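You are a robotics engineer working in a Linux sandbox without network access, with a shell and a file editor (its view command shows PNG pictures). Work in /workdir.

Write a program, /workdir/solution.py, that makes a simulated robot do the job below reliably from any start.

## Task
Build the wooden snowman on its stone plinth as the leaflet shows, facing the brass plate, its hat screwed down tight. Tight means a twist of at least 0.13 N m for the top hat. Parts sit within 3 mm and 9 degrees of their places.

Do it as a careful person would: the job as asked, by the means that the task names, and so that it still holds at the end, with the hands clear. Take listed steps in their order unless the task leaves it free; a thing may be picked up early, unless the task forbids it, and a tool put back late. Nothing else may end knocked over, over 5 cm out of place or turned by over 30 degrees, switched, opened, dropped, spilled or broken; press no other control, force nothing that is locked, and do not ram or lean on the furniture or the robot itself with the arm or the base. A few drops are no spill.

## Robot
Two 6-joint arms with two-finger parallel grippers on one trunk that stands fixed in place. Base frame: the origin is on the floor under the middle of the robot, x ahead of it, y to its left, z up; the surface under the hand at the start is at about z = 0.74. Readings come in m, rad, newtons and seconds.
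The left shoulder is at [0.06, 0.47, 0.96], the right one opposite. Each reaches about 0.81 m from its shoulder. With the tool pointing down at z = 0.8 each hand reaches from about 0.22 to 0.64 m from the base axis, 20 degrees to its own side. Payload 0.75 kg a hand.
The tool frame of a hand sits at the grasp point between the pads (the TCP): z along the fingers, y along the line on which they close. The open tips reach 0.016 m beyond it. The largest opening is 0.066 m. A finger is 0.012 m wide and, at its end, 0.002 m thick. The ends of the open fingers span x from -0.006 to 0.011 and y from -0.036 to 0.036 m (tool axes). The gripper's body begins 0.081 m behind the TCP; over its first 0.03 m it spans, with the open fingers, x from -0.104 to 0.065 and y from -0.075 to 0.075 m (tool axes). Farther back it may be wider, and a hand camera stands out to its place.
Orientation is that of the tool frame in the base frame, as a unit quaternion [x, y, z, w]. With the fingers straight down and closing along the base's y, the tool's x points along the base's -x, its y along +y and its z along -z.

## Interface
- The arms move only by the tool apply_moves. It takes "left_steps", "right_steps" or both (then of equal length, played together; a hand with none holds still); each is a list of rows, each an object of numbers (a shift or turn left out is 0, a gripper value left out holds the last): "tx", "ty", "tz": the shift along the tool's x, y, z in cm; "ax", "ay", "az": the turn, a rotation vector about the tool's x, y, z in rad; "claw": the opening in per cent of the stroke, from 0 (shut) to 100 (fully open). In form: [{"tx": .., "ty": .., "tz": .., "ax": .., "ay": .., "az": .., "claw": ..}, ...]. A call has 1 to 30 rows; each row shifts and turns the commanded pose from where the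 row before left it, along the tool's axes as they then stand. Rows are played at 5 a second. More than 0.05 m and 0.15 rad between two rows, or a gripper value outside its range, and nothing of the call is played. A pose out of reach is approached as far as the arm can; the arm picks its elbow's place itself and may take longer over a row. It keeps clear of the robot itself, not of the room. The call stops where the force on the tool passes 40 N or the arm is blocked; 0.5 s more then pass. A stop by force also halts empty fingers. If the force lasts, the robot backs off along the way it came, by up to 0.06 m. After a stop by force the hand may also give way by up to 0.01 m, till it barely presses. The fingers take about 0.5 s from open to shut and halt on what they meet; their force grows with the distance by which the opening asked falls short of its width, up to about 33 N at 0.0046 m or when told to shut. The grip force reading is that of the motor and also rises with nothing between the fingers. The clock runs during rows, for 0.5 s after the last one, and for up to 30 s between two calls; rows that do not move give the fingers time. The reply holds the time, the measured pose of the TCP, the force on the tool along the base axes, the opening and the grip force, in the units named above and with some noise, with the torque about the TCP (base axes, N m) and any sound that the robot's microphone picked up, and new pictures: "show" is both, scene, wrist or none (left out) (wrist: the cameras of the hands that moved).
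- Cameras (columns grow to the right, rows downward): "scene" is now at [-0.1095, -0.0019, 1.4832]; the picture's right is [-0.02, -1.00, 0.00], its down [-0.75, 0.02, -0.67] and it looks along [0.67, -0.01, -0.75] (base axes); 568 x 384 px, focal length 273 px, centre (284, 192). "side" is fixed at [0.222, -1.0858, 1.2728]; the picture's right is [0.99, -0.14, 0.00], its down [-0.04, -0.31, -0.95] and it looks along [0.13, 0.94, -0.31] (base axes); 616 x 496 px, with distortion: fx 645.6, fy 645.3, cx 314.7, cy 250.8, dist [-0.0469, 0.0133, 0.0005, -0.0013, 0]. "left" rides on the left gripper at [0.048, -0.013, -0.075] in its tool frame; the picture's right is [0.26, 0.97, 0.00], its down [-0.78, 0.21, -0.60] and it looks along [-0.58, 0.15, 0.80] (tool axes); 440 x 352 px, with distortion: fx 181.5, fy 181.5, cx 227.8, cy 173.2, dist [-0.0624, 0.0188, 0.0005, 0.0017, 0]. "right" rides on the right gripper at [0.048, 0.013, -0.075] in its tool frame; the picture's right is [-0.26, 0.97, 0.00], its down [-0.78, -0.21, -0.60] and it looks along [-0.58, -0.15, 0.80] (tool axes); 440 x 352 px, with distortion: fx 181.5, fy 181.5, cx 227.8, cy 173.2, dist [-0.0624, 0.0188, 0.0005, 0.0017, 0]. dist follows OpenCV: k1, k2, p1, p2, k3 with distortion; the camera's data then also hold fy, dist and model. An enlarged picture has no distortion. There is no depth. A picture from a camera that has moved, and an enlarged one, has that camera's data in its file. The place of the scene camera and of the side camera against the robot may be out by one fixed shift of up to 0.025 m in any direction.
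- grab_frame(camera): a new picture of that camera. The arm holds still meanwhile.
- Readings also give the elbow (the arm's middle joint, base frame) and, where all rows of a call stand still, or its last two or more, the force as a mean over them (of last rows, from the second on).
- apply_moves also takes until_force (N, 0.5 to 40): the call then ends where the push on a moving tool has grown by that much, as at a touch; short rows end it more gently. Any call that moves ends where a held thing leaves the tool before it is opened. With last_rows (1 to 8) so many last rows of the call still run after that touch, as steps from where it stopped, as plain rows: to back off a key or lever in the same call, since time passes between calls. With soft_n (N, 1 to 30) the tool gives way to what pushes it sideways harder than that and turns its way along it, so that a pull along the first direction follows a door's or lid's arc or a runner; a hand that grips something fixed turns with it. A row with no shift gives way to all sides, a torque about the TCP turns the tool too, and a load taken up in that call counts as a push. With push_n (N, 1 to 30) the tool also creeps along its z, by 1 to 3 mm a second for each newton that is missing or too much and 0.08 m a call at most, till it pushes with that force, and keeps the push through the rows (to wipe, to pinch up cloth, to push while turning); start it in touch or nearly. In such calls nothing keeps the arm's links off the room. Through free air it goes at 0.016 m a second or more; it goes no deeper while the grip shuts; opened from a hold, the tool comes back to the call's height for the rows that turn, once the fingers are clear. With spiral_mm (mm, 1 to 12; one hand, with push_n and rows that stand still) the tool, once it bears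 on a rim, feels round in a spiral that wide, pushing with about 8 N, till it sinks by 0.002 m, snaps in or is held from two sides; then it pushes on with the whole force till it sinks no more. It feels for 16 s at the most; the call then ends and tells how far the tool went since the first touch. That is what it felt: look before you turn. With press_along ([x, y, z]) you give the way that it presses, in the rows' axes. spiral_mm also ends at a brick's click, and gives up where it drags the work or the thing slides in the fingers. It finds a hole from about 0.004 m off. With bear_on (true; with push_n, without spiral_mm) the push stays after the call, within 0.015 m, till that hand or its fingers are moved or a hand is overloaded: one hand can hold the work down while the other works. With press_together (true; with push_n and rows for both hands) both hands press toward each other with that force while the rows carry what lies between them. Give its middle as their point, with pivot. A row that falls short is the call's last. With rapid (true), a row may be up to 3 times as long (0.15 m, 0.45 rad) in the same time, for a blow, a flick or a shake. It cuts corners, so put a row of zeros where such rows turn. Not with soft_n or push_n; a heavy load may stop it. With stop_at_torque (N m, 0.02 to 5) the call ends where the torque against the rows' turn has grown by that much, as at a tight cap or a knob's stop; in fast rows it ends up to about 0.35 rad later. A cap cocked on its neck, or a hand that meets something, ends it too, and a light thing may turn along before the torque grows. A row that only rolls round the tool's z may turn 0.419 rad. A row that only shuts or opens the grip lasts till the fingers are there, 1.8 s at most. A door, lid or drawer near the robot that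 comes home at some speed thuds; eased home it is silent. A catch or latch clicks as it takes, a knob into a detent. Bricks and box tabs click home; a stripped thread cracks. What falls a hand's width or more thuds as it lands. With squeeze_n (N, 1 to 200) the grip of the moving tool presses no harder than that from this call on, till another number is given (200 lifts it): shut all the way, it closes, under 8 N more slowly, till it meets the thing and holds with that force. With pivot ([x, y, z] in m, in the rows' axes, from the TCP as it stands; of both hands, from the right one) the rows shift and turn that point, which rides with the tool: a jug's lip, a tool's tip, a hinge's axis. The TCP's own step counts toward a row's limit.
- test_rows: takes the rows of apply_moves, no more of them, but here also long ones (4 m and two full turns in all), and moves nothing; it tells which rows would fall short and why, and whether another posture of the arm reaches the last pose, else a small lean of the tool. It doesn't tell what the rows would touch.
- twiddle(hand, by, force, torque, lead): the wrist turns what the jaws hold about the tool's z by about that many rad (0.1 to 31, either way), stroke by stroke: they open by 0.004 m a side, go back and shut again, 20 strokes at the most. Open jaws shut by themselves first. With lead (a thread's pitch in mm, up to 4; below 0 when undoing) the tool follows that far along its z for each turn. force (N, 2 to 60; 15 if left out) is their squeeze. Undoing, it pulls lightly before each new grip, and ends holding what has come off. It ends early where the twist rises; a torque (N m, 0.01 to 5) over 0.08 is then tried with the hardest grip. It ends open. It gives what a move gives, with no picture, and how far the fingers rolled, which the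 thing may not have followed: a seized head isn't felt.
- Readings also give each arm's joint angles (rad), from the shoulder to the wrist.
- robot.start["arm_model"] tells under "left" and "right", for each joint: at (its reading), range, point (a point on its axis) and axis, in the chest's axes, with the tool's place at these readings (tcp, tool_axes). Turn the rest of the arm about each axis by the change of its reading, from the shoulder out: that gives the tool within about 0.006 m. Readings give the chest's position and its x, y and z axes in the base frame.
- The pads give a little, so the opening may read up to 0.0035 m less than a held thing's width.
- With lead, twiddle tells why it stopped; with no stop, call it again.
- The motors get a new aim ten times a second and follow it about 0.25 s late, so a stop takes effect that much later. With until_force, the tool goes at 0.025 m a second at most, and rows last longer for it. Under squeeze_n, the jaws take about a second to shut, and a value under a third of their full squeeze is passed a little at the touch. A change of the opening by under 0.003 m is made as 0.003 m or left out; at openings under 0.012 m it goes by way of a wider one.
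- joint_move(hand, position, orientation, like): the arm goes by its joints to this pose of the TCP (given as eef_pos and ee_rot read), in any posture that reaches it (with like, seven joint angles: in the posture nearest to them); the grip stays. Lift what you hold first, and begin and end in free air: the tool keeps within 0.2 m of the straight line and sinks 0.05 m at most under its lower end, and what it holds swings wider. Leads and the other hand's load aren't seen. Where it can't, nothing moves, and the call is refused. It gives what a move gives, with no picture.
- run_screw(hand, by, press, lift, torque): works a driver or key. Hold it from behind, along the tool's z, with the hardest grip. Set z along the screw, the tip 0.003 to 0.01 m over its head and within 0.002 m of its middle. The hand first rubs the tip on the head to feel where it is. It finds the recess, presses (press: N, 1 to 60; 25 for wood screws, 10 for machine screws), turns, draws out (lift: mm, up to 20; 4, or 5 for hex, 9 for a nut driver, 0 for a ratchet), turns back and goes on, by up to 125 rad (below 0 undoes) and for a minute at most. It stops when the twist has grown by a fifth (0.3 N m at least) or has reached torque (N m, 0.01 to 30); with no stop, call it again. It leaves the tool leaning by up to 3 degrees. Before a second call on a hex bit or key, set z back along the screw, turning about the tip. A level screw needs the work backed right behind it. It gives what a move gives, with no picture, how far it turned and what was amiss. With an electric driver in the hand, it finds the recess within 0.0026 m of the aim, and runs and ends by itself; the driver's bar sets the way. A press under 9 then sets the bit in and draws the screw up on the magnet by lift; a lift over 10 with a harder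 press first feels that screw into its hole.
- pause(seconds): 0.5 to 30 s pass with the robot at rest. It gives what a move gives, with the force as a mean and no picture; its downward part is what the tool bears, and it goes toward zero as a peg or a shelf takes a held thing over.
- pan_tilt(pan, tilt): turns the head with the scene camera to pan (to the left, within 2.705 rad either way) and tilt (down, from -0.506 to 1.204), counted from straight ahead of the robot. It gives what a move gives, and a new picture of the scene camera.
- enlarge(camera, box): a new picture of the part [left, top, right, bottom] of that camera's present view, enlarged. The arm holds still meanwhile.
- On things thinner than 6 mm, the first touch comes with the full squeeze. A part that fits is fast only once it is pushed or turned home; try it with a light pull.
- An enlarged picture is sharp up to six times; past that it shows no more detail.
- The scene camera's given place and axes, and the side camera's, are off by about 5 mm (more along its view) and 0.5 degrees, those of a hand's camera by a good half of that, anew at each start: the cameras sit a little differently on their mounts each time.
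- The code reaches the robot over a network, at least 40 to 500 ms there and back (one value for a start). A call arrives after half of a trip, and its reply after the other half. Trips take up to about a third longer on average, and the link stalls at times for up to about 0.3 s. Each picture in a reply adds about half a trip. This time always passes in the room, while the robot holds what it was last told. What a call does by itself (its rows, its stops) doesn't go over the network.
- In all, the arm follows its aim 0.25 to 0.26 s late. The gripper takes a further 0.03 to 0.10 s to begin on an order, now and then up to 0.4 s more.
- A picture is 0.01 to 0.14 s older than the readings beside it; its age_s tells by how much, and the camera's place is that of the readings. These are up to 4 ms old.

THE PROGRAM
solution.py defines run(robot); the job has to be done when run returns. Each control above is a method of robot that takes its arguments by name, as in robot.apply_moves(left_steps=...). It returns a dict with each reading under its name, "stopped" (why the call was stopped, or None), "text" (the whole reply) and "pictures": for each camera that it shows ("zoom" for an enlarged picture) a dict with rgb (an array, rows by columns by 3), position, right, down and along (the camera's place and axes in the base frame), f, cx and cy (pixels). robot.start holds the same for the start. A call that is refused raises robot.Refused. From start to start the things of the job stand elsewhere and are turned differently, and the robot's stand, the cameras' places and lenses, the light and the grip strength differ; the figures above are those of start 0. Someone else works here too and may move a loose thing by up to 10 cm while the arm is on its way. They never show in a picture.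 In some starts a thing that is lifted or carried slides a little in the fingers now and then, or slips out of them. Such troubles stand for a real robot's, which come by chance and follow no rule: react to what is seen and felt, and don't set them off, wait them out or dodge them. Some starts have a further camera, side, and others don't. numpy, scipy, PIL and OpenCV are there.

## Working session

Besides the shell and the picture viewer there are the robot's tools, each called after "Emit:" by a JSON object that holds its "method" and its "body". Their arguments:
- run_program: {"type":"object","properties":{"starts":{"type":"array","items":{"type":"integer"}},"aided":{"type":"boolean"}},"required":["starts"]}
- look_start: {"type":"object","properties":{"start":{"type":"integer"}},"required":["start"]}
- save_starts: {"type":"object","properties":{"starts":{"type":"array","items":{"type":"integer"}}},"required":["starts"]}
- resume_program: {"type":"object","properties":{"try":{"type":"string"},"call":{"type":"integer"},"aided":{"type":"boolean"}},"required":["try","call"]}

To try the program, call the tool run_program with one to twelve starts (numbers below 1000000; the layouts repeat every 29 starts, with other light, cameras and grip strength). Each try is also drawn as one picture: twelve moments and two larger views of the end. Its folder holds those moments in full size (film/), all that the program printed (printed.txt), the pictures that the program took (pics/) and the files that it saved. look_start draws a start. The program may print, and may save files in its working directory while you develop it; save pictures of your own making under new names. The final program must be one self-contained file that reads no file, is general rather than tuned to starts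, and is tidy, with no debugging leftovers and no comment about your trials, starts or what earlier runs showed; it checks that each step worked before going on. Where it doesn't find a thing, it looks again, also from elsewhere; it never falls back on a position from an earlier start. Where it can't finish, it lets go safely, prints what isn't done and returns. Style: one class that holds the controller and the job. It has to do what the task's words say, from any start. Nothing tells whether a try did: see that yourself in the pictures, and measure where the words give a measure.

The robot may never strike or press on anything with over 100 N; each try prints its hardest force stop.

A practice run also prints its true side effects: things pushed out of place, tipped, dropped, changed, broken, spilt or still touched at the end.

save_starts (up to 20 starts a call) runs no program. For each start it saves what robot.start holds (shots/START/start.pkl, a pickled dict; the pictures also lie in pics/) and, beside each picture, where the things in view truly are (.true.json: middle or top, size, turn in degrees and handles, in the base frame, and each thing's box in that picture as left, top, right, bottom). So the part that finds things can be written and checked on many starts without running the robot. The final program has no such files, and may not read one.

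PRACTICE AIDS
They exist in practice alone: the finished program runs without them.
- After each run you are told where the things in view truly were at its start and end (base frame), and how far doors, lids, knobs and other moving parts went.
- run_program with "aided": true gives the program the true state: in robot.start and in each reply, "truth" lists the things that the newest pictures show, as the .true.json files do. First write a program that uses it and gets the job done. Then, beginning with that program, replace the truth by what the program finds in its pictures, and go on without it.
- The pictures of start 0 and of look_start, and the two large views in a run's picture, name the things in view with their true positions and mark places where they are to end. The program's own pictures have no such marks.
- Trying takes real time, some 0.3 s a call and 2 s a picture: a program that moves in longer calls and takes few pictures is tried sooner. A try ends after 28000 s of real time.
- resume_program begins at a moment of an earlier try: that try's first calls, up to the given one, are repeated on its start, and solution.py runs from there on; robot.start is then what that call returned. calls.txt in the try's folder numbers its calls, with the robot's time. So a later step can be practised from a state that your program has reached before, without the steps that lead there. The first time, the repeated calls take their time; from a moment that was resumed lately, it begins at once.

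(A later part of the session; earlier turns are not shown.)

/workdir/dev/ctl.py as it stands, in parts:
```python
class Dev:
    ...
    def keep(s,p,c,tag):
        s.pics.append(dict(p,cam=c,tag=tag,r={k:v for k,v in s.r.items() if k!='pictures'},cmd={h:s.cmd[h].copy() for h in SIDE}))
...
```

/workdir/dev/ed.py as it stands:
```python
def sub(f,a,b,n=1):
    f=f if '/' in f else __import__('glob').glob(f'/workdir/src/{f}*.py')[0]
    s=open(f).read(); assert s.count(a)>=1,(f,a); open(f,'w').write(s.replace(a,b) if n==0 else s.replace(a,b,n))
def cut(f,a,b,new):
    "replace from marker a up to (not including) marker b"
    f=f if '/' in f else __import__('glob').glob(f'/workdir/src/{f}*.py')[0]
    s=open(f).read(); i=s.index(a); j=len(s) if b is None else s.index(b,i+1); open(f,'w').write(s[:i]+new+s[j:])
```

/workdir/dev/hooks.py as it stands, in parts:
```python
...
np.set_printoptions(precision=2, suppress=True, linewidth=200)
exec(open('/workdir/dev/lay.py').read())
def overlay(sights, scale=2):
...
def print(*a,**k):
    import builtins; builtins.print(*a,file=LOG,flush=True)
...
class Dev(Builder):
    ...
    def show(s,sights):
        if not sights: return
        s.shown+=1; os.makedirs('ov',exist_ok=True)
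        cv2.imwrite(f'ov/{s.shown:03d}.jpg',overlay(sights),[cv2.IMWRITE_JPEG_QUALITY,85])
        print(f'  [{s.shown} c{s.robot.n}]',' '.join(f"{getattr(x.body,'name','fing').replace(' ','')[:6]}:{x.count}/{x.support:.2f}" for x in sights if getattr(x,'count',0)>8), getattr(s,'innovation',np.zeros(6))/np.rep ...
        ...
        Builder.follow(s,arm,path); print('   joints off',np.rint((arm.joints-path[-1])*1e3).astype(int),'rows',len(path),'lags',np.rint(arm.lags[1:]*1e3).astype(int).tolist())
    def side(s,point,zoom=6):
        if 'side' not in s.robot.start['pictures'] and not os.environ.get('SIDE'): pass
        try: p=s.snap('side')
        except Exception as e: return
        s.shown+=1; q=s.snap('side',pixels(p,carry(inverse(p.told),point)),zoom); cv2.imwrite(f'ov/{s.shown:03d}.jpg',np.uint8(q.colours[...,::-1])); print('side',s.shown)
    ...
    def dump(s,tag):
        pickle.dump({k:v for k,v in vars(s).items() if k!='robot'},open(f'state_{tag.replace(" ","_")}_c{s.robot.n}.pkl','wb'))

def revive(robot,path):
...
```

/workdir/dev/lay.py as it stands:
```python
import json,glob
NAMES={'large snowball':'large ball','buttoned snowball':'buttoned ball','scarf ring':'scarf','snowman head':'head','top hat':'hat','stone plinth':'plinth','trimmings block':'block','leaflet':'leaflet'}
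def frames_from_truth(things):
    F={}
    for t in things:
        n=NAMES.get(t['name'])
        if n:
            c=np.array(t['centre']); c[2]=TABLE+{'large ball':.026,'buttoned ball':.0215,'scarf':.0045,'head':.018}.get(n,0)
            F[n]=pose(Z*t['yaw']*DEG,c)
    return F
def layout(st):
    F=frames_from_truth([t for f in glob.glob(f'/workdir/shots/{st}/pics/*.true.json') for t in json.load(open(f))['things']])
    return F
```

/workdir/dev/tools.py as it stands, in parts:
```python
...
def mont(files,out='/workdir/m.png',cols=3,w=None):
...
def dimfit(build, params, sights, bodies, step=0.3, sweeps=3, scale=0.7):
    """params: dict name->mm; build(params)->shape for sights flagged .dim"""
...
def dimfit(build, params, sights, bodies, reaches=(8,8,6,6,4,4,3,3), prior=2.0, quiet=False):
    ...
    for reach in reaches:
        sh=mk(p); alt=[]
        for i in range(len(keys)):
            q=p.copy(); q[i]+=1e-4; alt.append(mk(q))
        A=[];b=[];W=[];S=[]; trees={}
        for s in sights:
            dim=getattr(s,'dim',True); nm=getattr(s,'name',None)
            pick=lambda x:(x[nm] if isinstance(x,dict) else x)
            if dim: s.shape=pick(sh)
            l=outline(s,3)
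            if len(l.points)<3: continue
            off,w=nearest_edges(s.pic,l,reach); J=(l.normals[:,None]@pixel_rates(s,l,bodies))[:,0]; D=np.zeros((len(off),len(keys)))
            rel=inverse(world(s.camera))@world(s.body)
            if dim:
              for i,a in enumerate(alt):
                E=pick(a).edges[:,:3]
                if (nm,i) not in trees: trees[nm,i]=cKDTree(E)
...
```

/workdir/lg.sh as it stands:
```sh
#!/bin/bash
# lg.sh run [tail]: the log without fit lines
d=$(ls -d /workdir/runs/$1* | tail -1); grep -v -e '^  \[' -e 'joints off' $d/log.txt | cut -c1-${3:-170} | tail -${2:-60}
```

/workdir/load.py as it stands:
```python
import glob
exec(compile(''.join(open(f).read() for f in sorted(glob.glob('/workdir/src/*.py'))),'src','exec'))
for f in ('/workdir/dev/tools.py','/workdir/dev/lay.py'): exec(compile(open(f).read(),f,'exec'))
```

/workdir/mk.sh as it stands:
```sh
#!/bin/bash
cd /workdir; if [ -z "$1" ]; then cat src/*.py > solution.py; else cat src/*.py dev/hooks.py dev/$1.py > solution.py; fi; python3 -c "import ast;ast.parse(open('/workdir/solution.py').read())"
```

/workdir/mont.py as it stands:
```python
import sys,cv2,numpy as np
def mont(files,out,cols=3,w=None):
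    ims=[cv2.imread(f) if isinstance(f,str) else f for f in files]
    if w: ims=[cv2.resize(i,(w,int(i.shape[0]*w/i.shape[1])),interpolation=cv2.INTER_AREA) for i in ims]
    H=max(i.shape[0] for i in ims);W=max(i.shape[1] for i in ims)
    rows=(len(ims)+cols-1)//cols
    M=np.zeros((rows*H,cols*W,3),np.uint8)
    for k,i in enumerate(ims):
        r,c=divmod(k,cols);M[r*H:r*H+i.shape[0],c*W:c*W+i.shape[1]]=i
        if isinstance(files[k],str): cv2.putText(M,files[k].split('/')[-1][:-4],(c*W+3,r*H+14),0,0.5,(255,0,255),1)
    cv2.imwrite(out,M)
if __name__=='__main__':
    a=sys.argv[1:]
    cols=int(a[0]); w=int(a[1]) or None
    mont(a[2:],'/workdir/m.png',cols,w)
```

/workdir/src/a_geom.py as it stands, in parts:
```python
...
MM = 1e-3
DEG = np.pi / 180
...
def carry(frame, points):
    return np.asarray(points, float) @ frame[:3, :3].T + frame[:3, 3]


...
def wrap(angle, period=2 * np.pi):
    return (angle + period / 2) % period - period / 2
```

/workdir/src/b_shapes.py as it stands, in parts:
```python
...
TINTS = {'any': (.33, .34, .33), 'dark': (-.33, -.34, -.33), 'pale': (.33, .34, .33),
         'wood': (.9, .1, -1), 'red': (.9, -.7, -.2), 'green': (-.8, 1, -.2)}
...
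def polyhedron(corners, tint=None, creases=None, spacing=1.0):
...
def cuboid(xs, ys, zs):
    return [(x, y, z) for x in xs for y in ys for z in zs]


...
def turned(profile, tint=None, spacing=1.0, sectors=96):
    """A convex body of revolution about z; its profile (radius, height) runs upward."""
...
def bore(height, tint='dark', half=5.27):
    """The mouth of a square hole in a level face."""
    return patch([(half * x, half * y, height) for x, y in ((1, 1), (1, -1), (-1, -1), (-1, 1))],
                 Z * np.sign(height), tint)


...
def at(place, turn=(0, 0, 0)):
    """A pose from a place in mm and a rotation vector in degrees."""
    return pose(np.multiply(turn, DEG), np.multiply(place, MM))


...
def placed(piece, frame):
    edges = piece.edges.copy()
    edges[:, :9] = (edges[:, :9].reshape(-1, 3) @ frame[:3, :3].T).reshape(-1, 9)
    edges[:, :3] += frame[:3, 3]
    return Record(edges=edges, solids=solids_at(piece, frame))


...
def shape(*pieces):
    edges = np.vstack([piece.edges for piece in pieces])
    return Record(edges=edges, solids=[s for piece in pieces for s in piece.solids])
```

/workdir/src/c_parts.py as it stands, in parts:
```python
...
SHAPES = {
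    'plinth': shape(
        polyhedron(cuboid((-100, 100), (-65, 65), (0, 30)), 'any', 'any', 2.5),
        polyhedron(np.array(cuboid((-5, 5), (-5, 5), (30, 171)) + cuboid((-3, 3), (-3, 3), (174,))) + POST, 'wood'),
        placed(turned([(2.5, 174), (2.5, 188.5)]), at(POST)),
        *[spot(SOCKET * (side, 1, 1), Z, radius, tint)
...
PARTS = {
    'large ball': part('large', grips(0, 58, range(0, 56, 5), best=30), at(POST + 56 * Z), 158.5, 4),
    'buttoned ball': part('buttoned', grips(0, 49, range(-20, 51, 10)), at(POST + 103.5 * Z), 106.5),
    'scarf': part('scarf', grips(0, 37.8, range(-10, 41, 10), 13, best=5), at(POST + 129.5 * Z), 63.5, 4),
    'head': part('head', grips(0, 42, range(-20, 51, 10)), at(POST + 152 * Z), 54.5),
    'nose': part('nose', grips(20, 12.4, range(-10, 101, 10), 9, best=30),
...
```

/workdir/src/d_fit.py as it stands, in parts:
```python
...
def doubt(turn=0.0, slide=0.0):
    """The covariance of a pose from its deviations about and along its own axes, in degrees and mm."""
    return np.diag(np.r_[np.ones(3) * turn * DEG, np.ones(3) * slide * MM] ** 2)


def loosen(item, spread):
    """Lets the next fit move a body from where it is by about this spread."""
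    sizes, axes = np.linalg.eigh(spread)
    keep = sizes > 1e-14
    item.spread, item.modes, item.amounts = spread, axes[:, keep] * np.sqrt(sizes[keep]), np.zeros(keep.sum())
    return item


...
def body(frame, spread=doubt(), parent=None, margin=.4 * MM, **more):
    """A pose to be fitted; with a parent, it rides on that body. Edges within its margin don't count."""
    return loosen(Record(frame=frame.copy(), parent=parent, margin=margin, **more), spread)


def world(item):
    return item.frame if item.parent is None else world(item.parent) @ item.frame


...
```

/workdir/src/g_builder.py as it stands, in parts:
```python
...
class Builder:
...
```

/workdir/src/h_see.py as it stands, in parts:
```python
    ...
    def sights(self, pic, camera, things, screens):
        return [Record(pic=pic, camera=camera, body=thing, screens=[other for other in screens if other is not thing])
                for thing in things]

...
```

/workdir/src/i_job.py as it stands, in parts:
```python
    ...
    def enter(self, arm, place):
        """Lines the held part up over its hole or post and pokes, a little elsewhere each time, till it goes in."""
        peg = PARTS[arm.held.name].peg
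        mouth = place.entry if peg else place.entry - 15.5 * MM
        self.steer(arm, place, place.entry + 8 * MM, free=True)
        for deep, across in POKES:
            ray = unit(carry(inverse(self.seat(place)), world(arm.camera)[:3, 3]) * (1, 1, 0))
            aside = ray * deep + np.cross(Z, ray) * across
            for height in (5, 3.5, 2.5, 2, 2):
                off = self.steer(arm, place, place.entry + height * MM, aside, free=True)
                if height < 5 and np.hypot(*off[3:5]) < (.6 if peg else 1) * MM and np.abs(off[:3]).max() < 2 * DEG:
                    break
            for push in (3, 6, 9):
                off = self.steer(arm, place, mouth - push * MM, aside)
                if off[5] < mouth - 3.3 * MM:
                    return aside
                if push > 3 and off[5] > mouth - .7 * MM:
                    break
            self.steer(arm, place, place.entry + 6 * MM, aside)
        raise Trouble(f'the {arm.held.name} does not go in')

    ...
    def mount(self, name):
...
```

```bash
cd /workdir; ./lg.sh 025 400 | head -62; grep -n -e PLAN -e 'left \[' -A1 runs/025*/log.txt | grep '\[.* c' | cut -c1-150;  grep -B2 -e 'left \[' -e 'in hand' runs/025*/log.txt | grep '  \[' | cut -c1-150
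```

```text
PLAN nose 4.398720715741285 right 90.00000000000001 0.012400000000000001
take off [-0.32 -0.24 -0.09] [-0.09 -0.29  0.3 ]
width 0.0121 0.012400000000000001
draw 0.003 [ 0.02 -0.28  0.08  0.09  0.15  0.22] [ 0.    0.    0.3   0.32 -0.5   0.  ]
draw 0.007 [-0.05 -0.15 -0.11 -0.38  0.58  5.02] [ 0.    0.    0.15 -0.14 -0.92  0.  ]
draw 0.011 [-0.01 -0.29 -0.14 -0.75  0.79 10.25] [ 0.    0.    0.1  -0.07 -0.98  0.  ]
draw 0.015 [-0.04 -0.38 -0.03 -0.51  0.6  14.21] [ 0.    0.    0.2  -0.32 -0.91  0.  ]
in hand [-0.55 -0.15  0.05  0.19 -0.07  0.2 ] 0.0112
steer 18.0 [-0.15 -0.24 -0.74  1.04  0.3  18.49] [0. 0.] 0.7
steer 15.0 [-0.17  0.25 -0.14  0.25 -0.32 15.72] [0. 0.] 1.0
steer 13.5 [ 0.08  0.08 -0.23 -0.22 -0.1  13.72] [0. 0.] 1.1
steer 7.0 [-0.18  0.02 -0.11 -0.06 -0.43  8.48] [0. 0.] 1.2
steer 4.0 [-1.95  0.36  0.08 -0.35 -1.14  8.09] [0. 0.] -0.2
steer 1.0 [-2.2   0.79 -0.06 -0.34 -1.65  7.7 ] [0. 0.] -1.6
steer 16.0 [-0.49  0.35 -0.01 -1.8   0.51 15.72] [0. 0.] -2.6
steer 15.0 [ 0.23 -0.   -0.29 -1.86  0.14 14.92] [0.11 1.09] -2.6
steer 13.5 [-0.17  0.01  0.06  0.71 -0.59 13.83] [0.11 1.09] -2.6
steer 12.5 [ 0.24  0.13  0.2   1.09 -0.29 12.28] [0.11 1.09] -2.5
steer 12.0 [ 0.29 -0.17  0.19  0.74 -0.12 12.4 ] [0.11 1.09] -2.5
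steer 12.0 [-0.22  0.36 -0.28 -0.36 -0.14 12.45] [0.11 1.09] -2.5
steer 7.0 [ 0.06  0.13  0.11 -0.06 -0.45  7.74] [0.11 1.09] -2.5
steer 4.0 [ 0.86  0.03 -0.16  0.13 -0.4   5.26] [0.11 1.09] -1.6
steer -1.0 [ 0.7   0.22 -0.09 -0.21 -0.02 -0.43] [0.11 1.09] -1.2
left [-0.01  0.27 -0.    0.18 -0.    0.26]
PLAN left arm 0.43263762887555174 right 30.000000000000004 0.014
take off [-0.11  0.07  0.04] [-0.26  0.29  0.05]
width 0.0136 0.014
draw 0.003 [-0.2  -0.25 -0.03  0.91 -0.18  2.2 ] [ 0.    0.    0.02 -0.   -0.04  0.  ]
draw 0.007 [-0.1  -0.18  0.03  0.28  0.15  8.01] [ 0.    0.    0.03 -0.01 -0.39  0.  ]
draw 0.011 [-0.21  1.09 -0.   -0.96 -0.08 11.36] [ 0.    0.    0.01 -0.23 -0.21  0.  ]
draw 0.015 [-0.08  0.02 -0.18  0.06  0.79 14.88] [ 0.    0.    0.05 -0.06 -0.23  0.  ]
in hand [-0.33  0.26 -0.    0.58 -0.24 -0.27] 0.0132
steer 21.0 [-0.08 -0.09  0.07  1.11  0.18 20.86] [0. 0.] 0.1
steer 18.0 [-0.09  0.11  0.08 -0.08 -0.29 17.92] [ 0. -0.] 0.1
steer 16.5 [-0.03  0.37  0.07 -1.33  0.29 16.41] [ 0. -0.] 0.0
steer 15.5 [ 0.07  0.35  0.24 -1.4   0.29 16.02] [ 0. -0.] -0.0
steer 15.0 [-0.1   0.11  0.12 -0.49  0.46 14.57] [ 0. -0.] -0.0
steer 15.0 [ 0.27 -0.12 -0.11  0.05  0.61 15.75] [ 0. -0.] -0.0
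steer 10.0 [-1.55  0.05  0.43  0.54 -0.47 10.11] [ 0. -0.] -1.2
steer 7.0 [ 0.22  0.18 -0.38 -0.09 -0.13  7.09] [ 0. -0.] -0.7
steer -0.6 [-1.08 -0.16  0.7  -0.04 -0.51 -0.55] [ 0. -0.] -1.9
steer -1.0 [ 1.27 -0.07 -0.58 -0.12 -0.4  -0.67] [0. 0.] -0.8
left [ 0.15  0.28 -0.    0.06 -0.01  0.84]
PLAN right arm 0.31319129767235754 left 30.000000000000004 0.014
take off [ 0.03 -0.14  0.15] [-0.44  0.07  0.15]
width 0.0136 0.014
draw 0.003 [-0.02 -0.46  0.07  0.3   0.7   3.18] [ 0.    0.    0.01 -0.06 -0.07  0.  ]
draw 0.007 [ 0.08 -0.44 -0.24  1.03 -0.09  8.87] [ 0.    0.    0.   -0.09  0.01  0.  ]
draw 0.011 [ 0.07  0.56 -0.18 -0.85 -0.22 10.69] [ 0.    0.    0.04 -0.1   0.16  0.  ]
draw 0.015 [ 0.12 -0.05 -0.04  0.7   0.08 14.78] [ 0.    0.    0.   -0.04  0.1   0.  ]
in hand [-0.48 -0.48 -0.01  1.36 -0.48 -0.46] 0.013
steer 21.0 [-0.06 -0.03 -0.04  1.08  0.58 21.8 ] [0. 0.] -1.0
steer 18.0 [-0.16  0.03 -0.02  0.1  -0.23 18.22] [ 0. -0.] -1.1
steer 16.5 [-0.37  0.14  0.14 -0.66 -1.15 16.67] [ 0. -0.] -1.1
steer 15.5 [ 0.34 -0.05  0.04 -0.22  1.14 15.67] [ 0. -0.] -1.1
steer 15.0 [ 0.12  0.04 -0.05 -0.32  0.31 15.2 ] [ 0. -0.] -1.1
steer 10.0 [-0.04 -0.25 -0.03  1.08 -0.33 10.23] [ 0. -0.] -1.1
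steer 7.0 [-0.62 -0.29 -0.18  0.92 -0.23  7.36] [ 0. -0.] -0.6
steer 0.2 [-0.45 -0.16 -0.15  1.02 -0.16  0.4 ] [ 0. -0.] -0.4
left [ 0.04 -0.29  0.   -0.08 -0.02 -0.89]
PLAN earmuffs 2.403376477466768 right 50.00000000000001 0.02
take off [-0.04  0.26 -0.28] [-0.65 -0.2  -0.07]
  [102 c206] block:148/0.96 nose:41/0.73 [0.03 0.02 0.01 0.   0.01 0.01]
  [134 c259] plinth:56/0.98 largeb:26/0.85 button:56/0.88 scarf:30/0.97 head:61/0.92 nose:27/0.74 [ 0.01 -0.02 -0.13 -0.17 -0.12  0.01]
  [142 c279] block:84/1.00 leftar:46/0.98 earmuf:110/0.72 tree:108/1.00 [-0.01  0.02  0.    0.03  0.03 -0.05]
  [164 c315] plinth:80/0.88 block:59/1.00 largeb:24/0.96 button:43/0.79 scarf:21/0.81 head:62/0.98 nose:44/0.86 leftar:34/0.76 earmuf:27/0.67 hat:55/0
  [173 c337] block:226/0.97 righta:42/1.00 earmuf:68/0.66 tree:32/0.91 broom:70/0.87 [-0.   -0.02 -0.01 -0.04  0.02 -0.05]
  [193 c368] largeb:24/0.79 button:65/0.82 scarf:14/1.00 head:31/0.97 nose:23/0.87 righta:31/0.94 [ 0.04 -0.02 -0.03 -0.12 -0.02 -0.05]
  [207 c401] plinth:33/0.94 block:125/0.99 button:22/1.00 head:11/0.91 nose:10/0.70 leftar:12/0.92 earmuf:57/0.58 tree:149/0.80 broom:35/1.00 [-0.02  
```

```bash
cd /workdir; python3 mont.py 3 600 runs/025_start2/ov/{137,173,176,192,193,198,207,215,217}.jpg
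```

```text
(no output)
```

View /workdir/m.png

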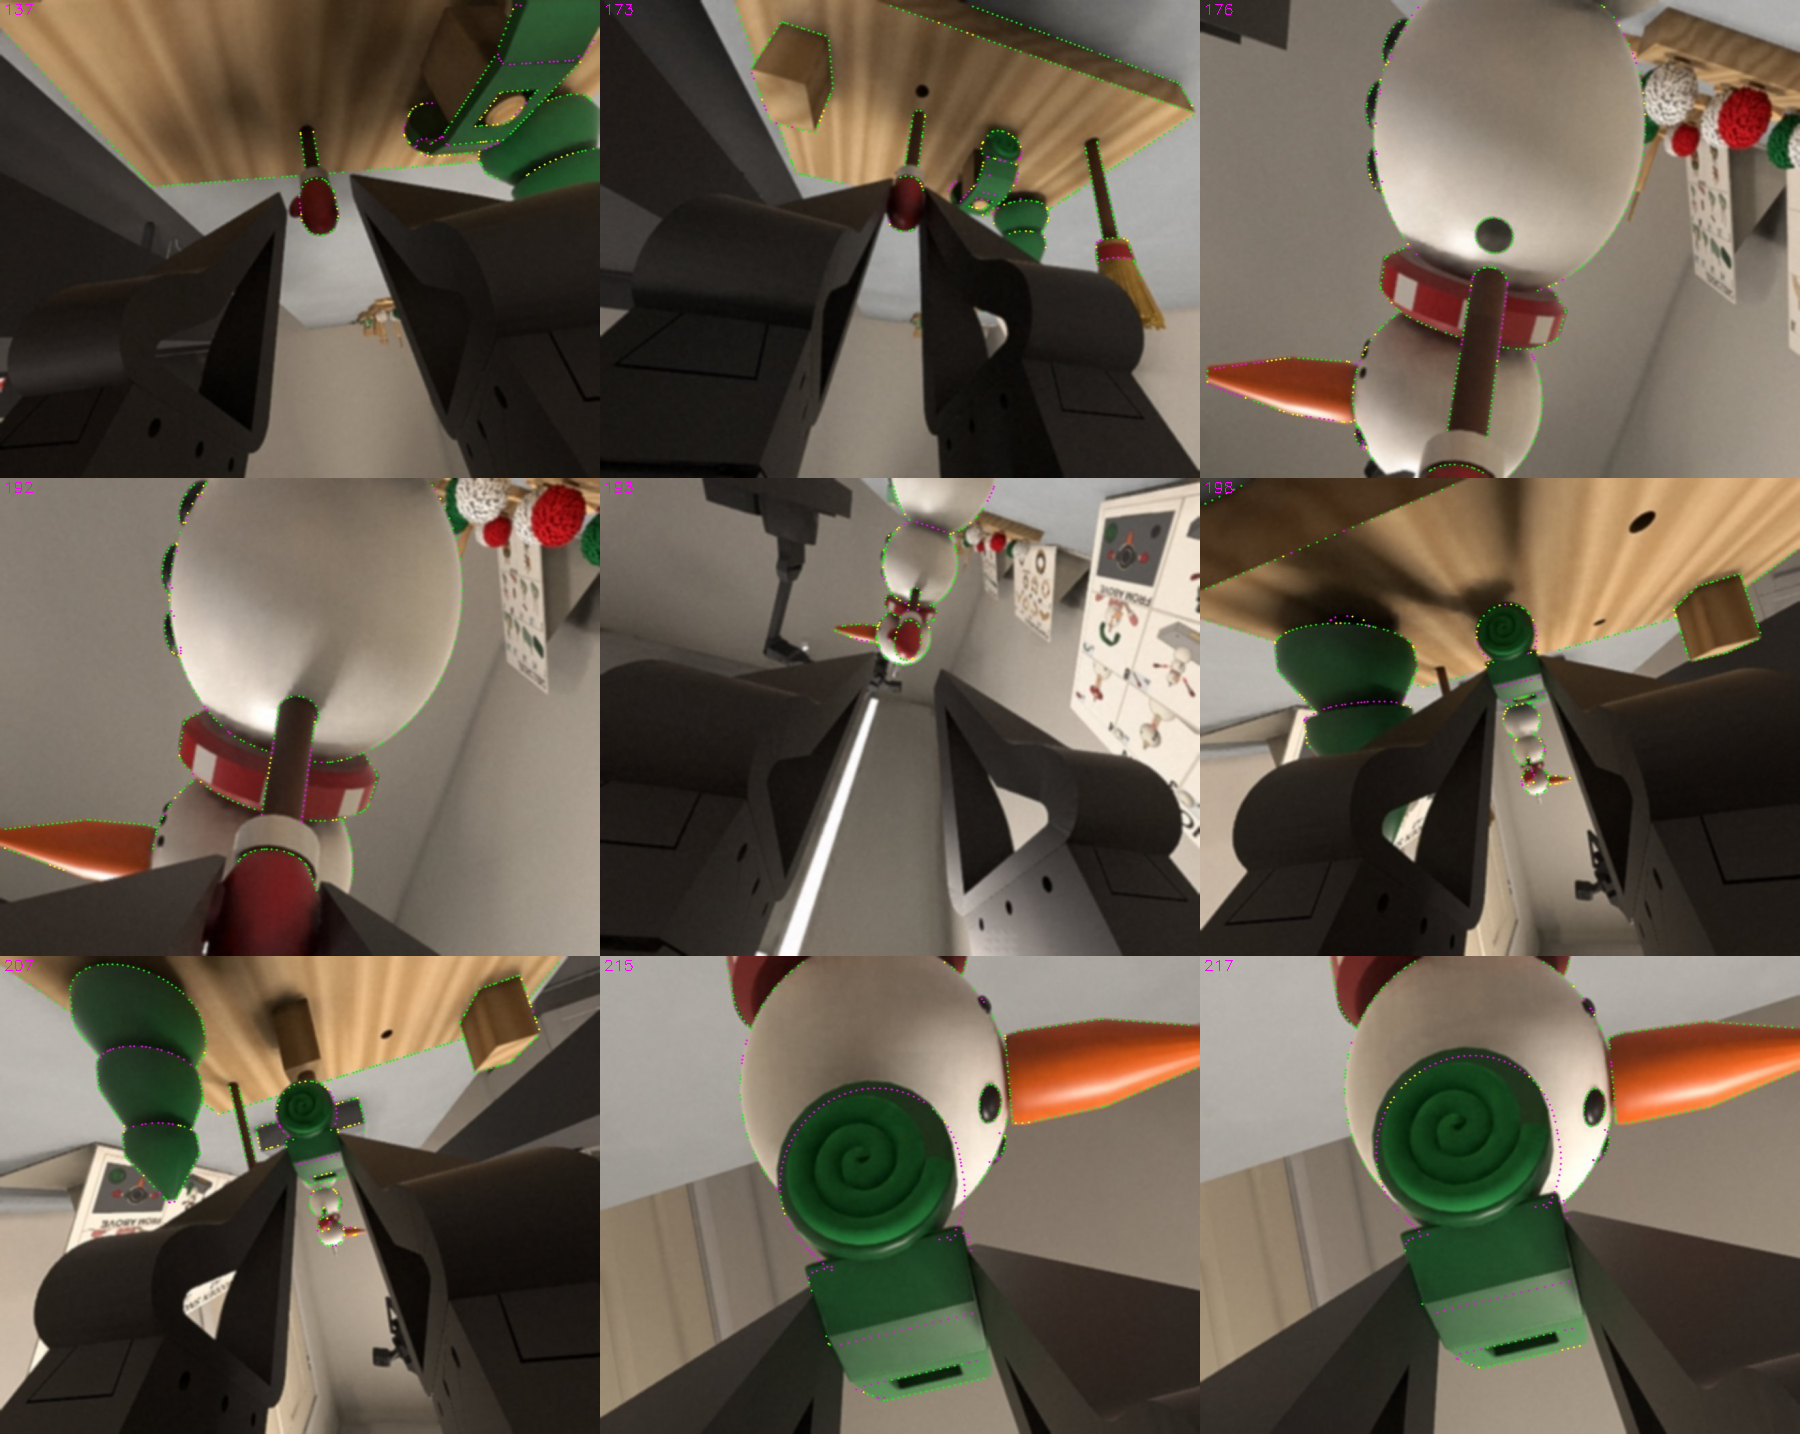

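```bash
cd /workdir; ls runs/025*/*.pkl; python3 - <<'E'
exec(open('/workdir/dev/ed.py').read())
sub('dev/hooks.py',"    def side(s,point","""    watch=None; keep=None
    def look(s,arm,*needed,focus=None):
        if s.keep is not None and focus is None and needed: focus=carry(world(needed[0]),(0,0,.05 if needed[0].kind=='arm' else -.01))
        r=Builder.look(s,arm,*needed,focus=focus)
        t=needed[0] if needed else arm.held
        if t is not None and s.robot.last.get('truth'):
            W=world(t); q=Rotation.from_matrix(W[:3,:3]).as_quat(); mine=wrap(2*np.arctan2(q[2],q[3]))/DEG
            T=s.robot.last['truth']; T=T['things'] if isinstance(T,dict) else T
            T=[x for x in T if ALLN.get(x['name'])==t.kind]
            if T:
                x=min(T,key=lambda x:np.linalg.norm(np.array(x['centre'])-W[:3,3])); print(f"      true {t.name} spin err {wrap((x['yaw']-mine)*DEG)/DEG:.0f} tilt {x['tilt']} vs {np.degrees(np.arccos(min(1,W[2,2]))):.0f}")
        return r
    def side(s,point""")
sub('dev/hooks.py',"        s.shown+=1; os.makedirs","        if s.keep is not None: s.keep.append(dict(n=s.shown+1,col=sights[0].pic.colours.astype(np.float16),f=sights[0].pic.focal,c=sights[0].pic.centre,cam=world(sights[0].camera),things={getattr(x,'name','fingers'):(world(x),x.shape if not hasattr(x,'name') else x.kind,x.margin) for x in sights[0].screens+[sights[0].body]}))\n        s.shown+=1; os.makedirs")
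sub('dev/hooks.py',"if k!='robot'}","if k not in('robot','keep')}")
open('dev/lay.py','a').write("ALLN={'large snowball':'large','buttoned snowball':'buttoned','scarf ring':'scarf','snowman head':'head','top hat':'hat','stone plinth':'plinth','trimmings block':'block','earmuff band':'earmuffs','carrot nose':'nose','mitten arm':'arm','toy broom':'broom','tall fir tree':'tree'}\n")
sub('i',"if off[5] < mouth - 3.3 * MM:","if off[5] < max(mouth - 3.3 * MM, 2 * MM):")
E
cat > dev/e6.py <<'E'
def run(robot):
    b=revive(robot,glob.glob('/workdir/runs/025_start2/state_nose*')[0]); b.keep=[]
    try:
        for n in list(PARTS)[5:8]: b.mount(n); b.dump(n)
    except Exception: print(traceback.format_exc())
    pickle.dump(b.keep,open('keep.pkl','wb'))
E
./mk.sh e6
```

```text
runs/025_start2/state_left_arm_c315.pkl
runs/025_start2/state_nose_c259.pkl
runs/025_start2/state_right_arm_c368.pkl
```

Emit:
{"method": "resume_program", "body": {"try": "025_start2", "call": 259, "aided": true}}

```text
start 2: the program ran to its end; ended at 542 s after 194 calls; force stops 0; side effects: none; picture: runs/026_start2/film.png
truly, at the start (base frame, m): stone plinth middle [0.405, 0.121, 0.834], turned -94.0 degrees; large snowball middle [0.275, 0.191, 0.766], turned -101.0 degrees; buttoned snowball middle [0.369, 0.37, 0.762], turned 13.0 degrees; snowman head middle [0.474, 0.282, 0.758], turned 48.0 degrees; scarf ring middle [0.372, 0.294, 0.744], turned -160.0 degrees; earmuff band middle [0.362, -0.137, 0.783], turned -95.0 degrees; carrot nose middle [0.235, -0.092, 0.788], turned -95.0 degrees; mitten arm middle [0.314, -0.098, 0.784], turned -95.0 degrees; mitten arm middle [0.308, -0.168, 0.784], turned -95.0 degrees; toy broom middle [0.416, -0.108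, 0.806], turned -95.0 degrees; tall fir tree middle [0.413, -0.177, 0.798], turned -95.0 degrees; top hat middle [0.54, 0.183, 0.756], turned -75.0 degrees; trimmings block middle [0.336, -0.135, 0.771], turned -95.0 degrees; leaflet middle [0.707, 0.136, 0.873], turned -92.0 degrees
truly, at the end (base frame, m): stone plinth middle [0.405, 0.121, 0.834], turned -94.0 degrees; large snowball middle [0.419, 0.12, 0.798], turned -94.0 degrees; buttoned snowball middle [0.419, 0.12, 0.845], turned -94.0 degrees; snowman head middle [0.419, 0.12, 0.894], turned -94.0 degrees; scarf ring middle [0.419, 0.12, 0.871], turned -4.0 degrees; earmuff band middle [0.419, 0.12, 0.9], turned -94.0 degrees; carrot nose middle [0.388, 0.122, 0.899], turned -123.0 degrees; mitten arm middle [0.422, 0.159, 0.866], turned -95.0 degrees; mitten arm middle [0.417, 0.082, 0.866], turned -90.0 degrees; toy broom middle [0.415, -0.107, 0.806], turned -95.0 degrees; tall fir tree middle [0.412, -0.176, 0.798], turned -95.0 degrees; top hat middle [0.54, 0.183, 0.756], turned -75.0 degrees; trimmings block middle [0.335, -0.135, 0.771], turned -95.0 degrees; leaflet middle [0.707, 0.136, 0.873], turned -92.0 degrees
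```

```bash
cd /workdir; ./lg.sh 026 200 | awk '/^      true/{printf " {%s %s}", $(NF-4), $(NF-2)"/"$NF; next} {printf "\n%s", substr($0,1,62)}'
```

```text
PLAN left arm 0.43263762887555174 right 30.000000000000004 0.0 {-0 0/1} {-0 0/1} {-0 0/0}
take off [-0.   -0.27 -0.11] [-0.25 -0.47 -0.72]
width 0.0136 0.014 {1 1/1}
draw 0.003 [-0.47 -0.02  0.18  0.36  0.08  2.37] [ 0.    0.    {1 1/0}
draw 0.007 [-0.08 -0.04  0.08  0.29  0.68  7.42] [ 0.    0.    {1 1/0}
draw 0.011 [ 0.08 -0.1  -0.03  0.23 -0.12 11.43] [ 0.    0.    {1 1/0}
draw 0.015 [ 0.14 -0.11 -0.15 -0.45  0.21 15.47] [ 0.    0.    {1 1/1}
in hand [-0.67 -0.53 -0.01  0.73 -0.54 -0.07] 0.0132 {0 60/60} {1 60/61}
steer 21.0 [-0.03  0.74  0.06  0.28  0.66 20.3 ] [0. 0.] 0.1 {2 60/60}
steer 18.0 [ 0.1   0.15  0.03 -0.66  0.83 17.8 ] [ 0. -0.] 0.1 {2 60/60}
steer 16.5 [ 0.08  0.26  0.08 -0.75  0.77 17.46] [ 0. -0.] 0.0 {2 59/60}
steer 15.5 [-0.03  0.25  0.11  0.24 -0.07 16.09] [ 0. -0.] 0.0 {1 59/60}
steer 10.0 [ 0.1   0.03 -0.17  0.19 -0.04  9.73] [ 0. -0.] 0.1 {1 59/60}
steer 7.0 [ 0.52 -0.01 -0.36  0.34  0.27  7.01] [ 0. -0.] 0.5 {1 59/60}
steer 0.3 [ 0.62  0.08 -0.35  0.06  0.15  0.46] [ 0. -0.] 0.9 {3 64/61}
left [0.71 1.   0.02 0.29 0.1  1.62]
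PLAN right arm 0.31880015381011756 left 30.000000000000004 0.0 {-0 0/0} {-0 0/0} {-0 0/0}
take off [ 0.05 -0.19  0.06] [-1.57  0.12 -0.03] {-0 0/0}
take off [-0.08 -0.03  0.1 ] [-0.31  0.49 -0.17]
width 0.0136 0.014 {-0 1/1}
draw 0.003 [ 0.68  0.12 -0.1  -0.67  0.5   2.95] [ 0.    0.    {-0 0/0}
draw 0.007 [-0.08 -0.51  0.09  0.57 -0.1   9.21] [ 0.    0.    {-0 1/0}
draw 0.011 [ 0.22 -0.16  0.04  0.51  0.35 11.11] [ 0.    0.    {-0 0/0}
draw 0.015 [ 0.29 -0.31  0.09  2.33  1.13 20.41] [ 0.    0.    {-0 1/0}
in hand [ 0.39 -0.5  -0.02  0.05  0.25  0.16] 0.0128 {-1 60/61} {-0 59/59}
steer 21.0 [ 0.13  1.01  0.16 -1.13  0.03 20.23] [0. 0.] 0.6 {-0 61/60}
steer 18.0 [ 0.29  0.04  0.2   0.48  0.8  18.47] [ 0. -0.] 0.5 {-1 61/60}
steer 16.5 [ 0.22 -0.01 -0.1   0.16  0.57 16.62] [ 0. -0.] 0.5 {-1 61/60}
steer 10.0 [ 0.03 -0.22  0.07  0.4  -0.22 10.37] [ 0. -0.] 0.4 {-1 61/60}
steer 7.0 [ 0.13 -0.21  0.1   0.65  0.31  7.36] [ 0. -0.] 0.3 {-1 61/60}
steer 0.3 [ 1.17 -0.07  0.42  0.42  0.15  0.44] [ 0. -0.] -0.8 {-1 63/61}
left [ 0.59 -0.38  0.   -0.13  0.07 -1.03]
PLAN earmuffs 2.470187470602087 right 50.00000000000001 0.02 {-1 0/1} {-1 0/1} {-0 0/1}
take off [ 0.82  1.24 -0.12] [-1.02 -1.17  0.96] {-0 0/2}
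take off [-0.09  0.66  0.26] [-0.53 -0.51  0.01]
width 0.0198 0.02 {0 1/0}
draw 0.003 [ 0.92  1.34  0.27 -0.4   0.69  3.7 ] [0.   0.   0. {-1 1/1}
draw 0.007 [ 0.57  0.54  0.13  0.13 -0.09  6.98] [ 0.    0.    {-1 1/1}
draw 0.011 [ 0.49  0.56  0.16  0.03 -0.19 11.76] [ 0.    0.    {-0 2/1}
draw 0.015 [ 0.41  0.28 -0.22 -0.67 -0.08 15.02] [ 0.    0.    {-0 2/1}
draw 0.019 [ 0.28  0.21 -0.02 -0.8  -0.59 19.32] [0.   0.   0. {-0 2/2}
draw 0.023 [ 0.22 -0.16 -0.45  0.51  0.81 23.37] [0.   0.   0. {-0 2/1}
draw 0.027 [ 0.45 -0.04 -0.1  -0.02  0.25 28.04] [0.   0.   0. {-0 2/1}
draw 0.031 [ 0.29  0.06 -0.18 -0.36  0.16 32.42] [0.   0.   0. {-0 2/1}
draw 0.035 [ 0.31  0.1  -0.18 -0.43  0.3  36.26] [0.   0.   0. {-0 2/2}
in hand [ 1.01  1.94  0.21 -0.47  0.13 -0.22] 0.0194 {-0 1/0} {0 1/0}
steer 26.5 [ 0.29  0.09 -0.4  -1.27  1.25 26.99] [0. 0.] -93.9 {-0 1/0}
steer 23.5 [-0.15 -0.08  0.11  0.08 -0.72 22.61] [0. 0.] -93.9 {-0 1/0}
steer 22.0 [-0.03  0.03 -0.07 -0.22  0.14 22.64] [0. 0.] -93.8 {0 1/0}
steer -0.0 [-0.08  0.16 -0.18 -0.87  0.52  2.3 ] [0. 0.] -93.9 {0 0/1}
steer -3.0 [-0.08  0.57 -0.31 -1.46  0.25  0.99] [0. 0.] -93.9 {0 1/0}
steer -1.0 [ 0.26  0.1  -0.12 -1.22  0.08  1.37] [0. 0.] -94.0 {0 0/0}
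steer -3.0 [ 0.14  0.45 -0.46 -1.62  0.38  0.41] [0. 0.] -93.9 {0 0/0}
left [ 0.19 -0.34 -0.5  -0.21  0.13  0.94]
```

```bash
cd /workdir; cat > dev/kept.py <<'E'
def kept(path):
    out={}
    for k in pickle.load(open(path,'rb')):
        col=k['col'].astype(np.float32); layers=np.array([col@np.float32(t) for t in TINTS.values()])
        pic=Record(colours=col,slopes=None,size=np.array(col.shape[1::-1]),focal=k['f'],centre=k['c'])
        th={n:body(F,margin=m,shape=SHAPES[s] if isinstance(s,str) else s,name=n) for n,(F,s,m) in k['things'].items()}
        out[k['n']]=Record(pic=pic,camera=body(k['cam']),things=th)
    return out
def sight_of(v,n): return Record(pic=v.pic,camera=v.camera,body=v.things[n],screens=[t for m,t in v.things.items() if m!=n])
E
sed -i "s#'/workdir/dev/lay.py')#'/workdir/dev/lay.py','/workdir/dev/kept.py')#" load.py; sed -i 's/if dim: s.shape=pick(sh)/if dim: s.body.shape=pick(sh)/' dev/tools.py
grep -E 'PLAN|left \[|^  \[' runs/026*/log.txt | awk '/PLAN|left \[/{print; next} {printf "%s ", $1}' | cut -c1-330; python3 mont.py 4 450 runs/026_start2/ov/{136,138,140,167,169,171,173,199,201,203,205,235}.jpg
```

```text
PLAN left arm 0.43263762887555174 right 30.000000000000004 0.014
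[135 [136 [137 [138 [139 [140 [141 [142 [143 [144 [145 [146 [147 [148 [149 [150 [151 [152 [153 [154 [155 [156 [157 [158 [159 [160 [161 [162 [163 [164 [165 [166 [167 [168 left [0.71 1.   0.02 0.29 0.1  1.62]
PLAN right arm 0.31880015381011756 left 30.000000000000004 0.014
[169 [170 [171 [172 [173 [174 [175 [176 [177 [178 [179 [180 [181 [182 [183 [184 [185 [186 [187 [188 [189 [190 [191 [192 [193 [194 [195 [196 [197 [198 [199 [200 [201 [202 left [ 0.59 -0.38  0.   -0.13  0.07 -1.03]
PLAN earmuffs 2.470187470602087 right 50.00000000000001 0.02
[203 [204 [205 [206 [207 [208 [209 [210 [211 [212 [213 [214 [215 [216 [217 [218 [219 [220 [221 [222 [223 [224 [225 [226 [227 [228 [229 [230 [231 [232 [233 [234 [235 [236 [237 [238 [239 [240 [241 [242 [243 [244 [245 [246 [247 [248 [249 [250 left [ 0.19 -0.34 -0.5  -0.21  0.13  0.94]
```

View /workdir/m.png

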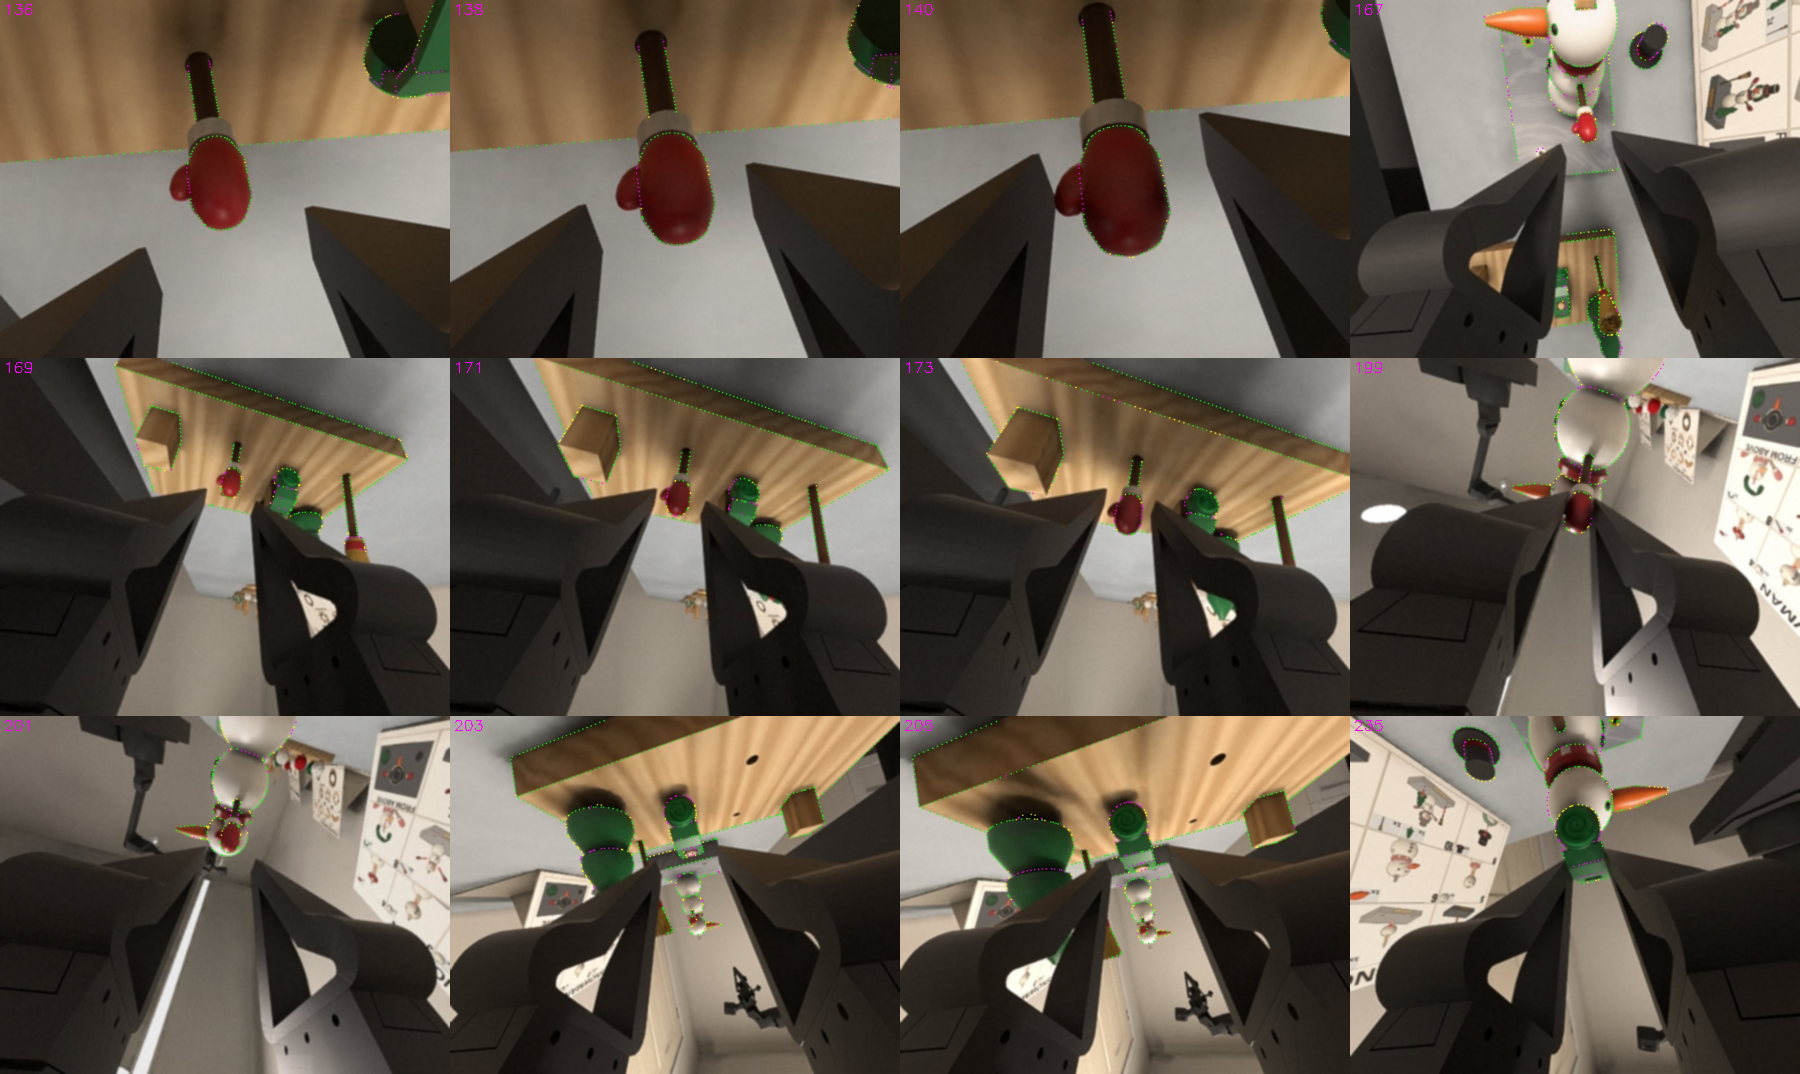

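```bash
cd /workdir; cat > t15.py <<'E'
exec(open('/workdir/load.py').read())
V=kept(glob.glob('runs/026*/keep.pkl')[0])
def mitten(p):
    a=np.linspace(-1.4,1.4,15)
    thumb=placed(turned(np.c_[p.r*np.cos(a),p.l*np.sin(a)],'red',sectors=48),at((0,-p.y,p.z),p.t*10*X))
    return shape(turned([(2.2, 0), (2.95, 1), (2.95, 37.2)], 'dark'), turned([(6, 37.2), (6, 42.4)]),
        turned([(5.2, 42.4), (7.05, 47), (7.05, 57.1), (5, 61.75), (1, 64)], 'red'),Record(edges=thumb.edges,solids=[]))
S=[sight_of(V[n],'left arm') for n in (136,138,140,168)]+[sight_of(V[n],'right arm') for n in (170,172,174,202)]
B=[loosen(s.body,doubt((.3,.3,.5 if i not in (3,7) else 3),.4)) for i,s in enumerate(S)]
p=dimfit(mitten,dict(r=3,l=5,y=8,z=50.5,t=3),S,B,(14,14,10,8,6,4,3,3)); 
for s in S: s.body.shape=mitten(Record(**p))
ims=[overlay([s],1) for s in S]
def muffs(p):
    def side(s):
        bends = [[(p.x0, 0), (p.x0+.01, 4), (p.x1, p.z1), (p.x1-2.5, p.z1-3)], [(p.x1-2.5, p.z1-3), (p.x1, p.z1), (p.x2, p.z2), (p.x2-3.5, p.z2-1.8)]]
        return [*[polyhedron([(s * x, y, z) for x, z in bend for y in (-10, 10)], 'green') for bend in bends],
            placed(turned([(p.r, p.c0), (p.r, p.c1),(p.r2,29.5)], 'green'), at((0, 0, p.cz), 90 * s * Y))]
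    return shape(polyhedron(cuboid((-p.x0, p.x0), (-10, 10), (0, 4)), 'green'), bore(4, 'any'),*side(1),*side(-1))
S=[sight_of(V[n],'earmuffs') for n in (204,206,208,228,232,236,238,244,250,136,140,169,173,167)]
B=[loosen(s.body,doubt(.7,.5)) for i,s in enumerate(S)]
p=dimfit(muffs,dict(x0=12,x1=22,z1=-.5,x2=26.5,z2=-8.5,r=11,c0=22,c1=25,r2=9,cz=-18),S,B,(10,10,8,6,4,3,3)); 
for s in S: s.body.shape=muffs(Record(**p))
ims+=[overlay([s],1) for s in S[:12]]
mont(ims,cols=5,w=400)
E
timeout 500 python3 t15.py
```

```text
r=3.07(0.11) l=5.13(0.17) y=7.88(0.19) z=50.99(0.12) t=2.79(0.31)
x0=7.95(0.18) x1=21.58(0.21) z1=-0.90(0.10) x2=25.99(0.22) z2=-8.46(0.11) r=10.57(0.06) c0=27.11(0.34) c1=26.83(0.30) r2=9.40(0.13) cz=-17.86(0.13)
```

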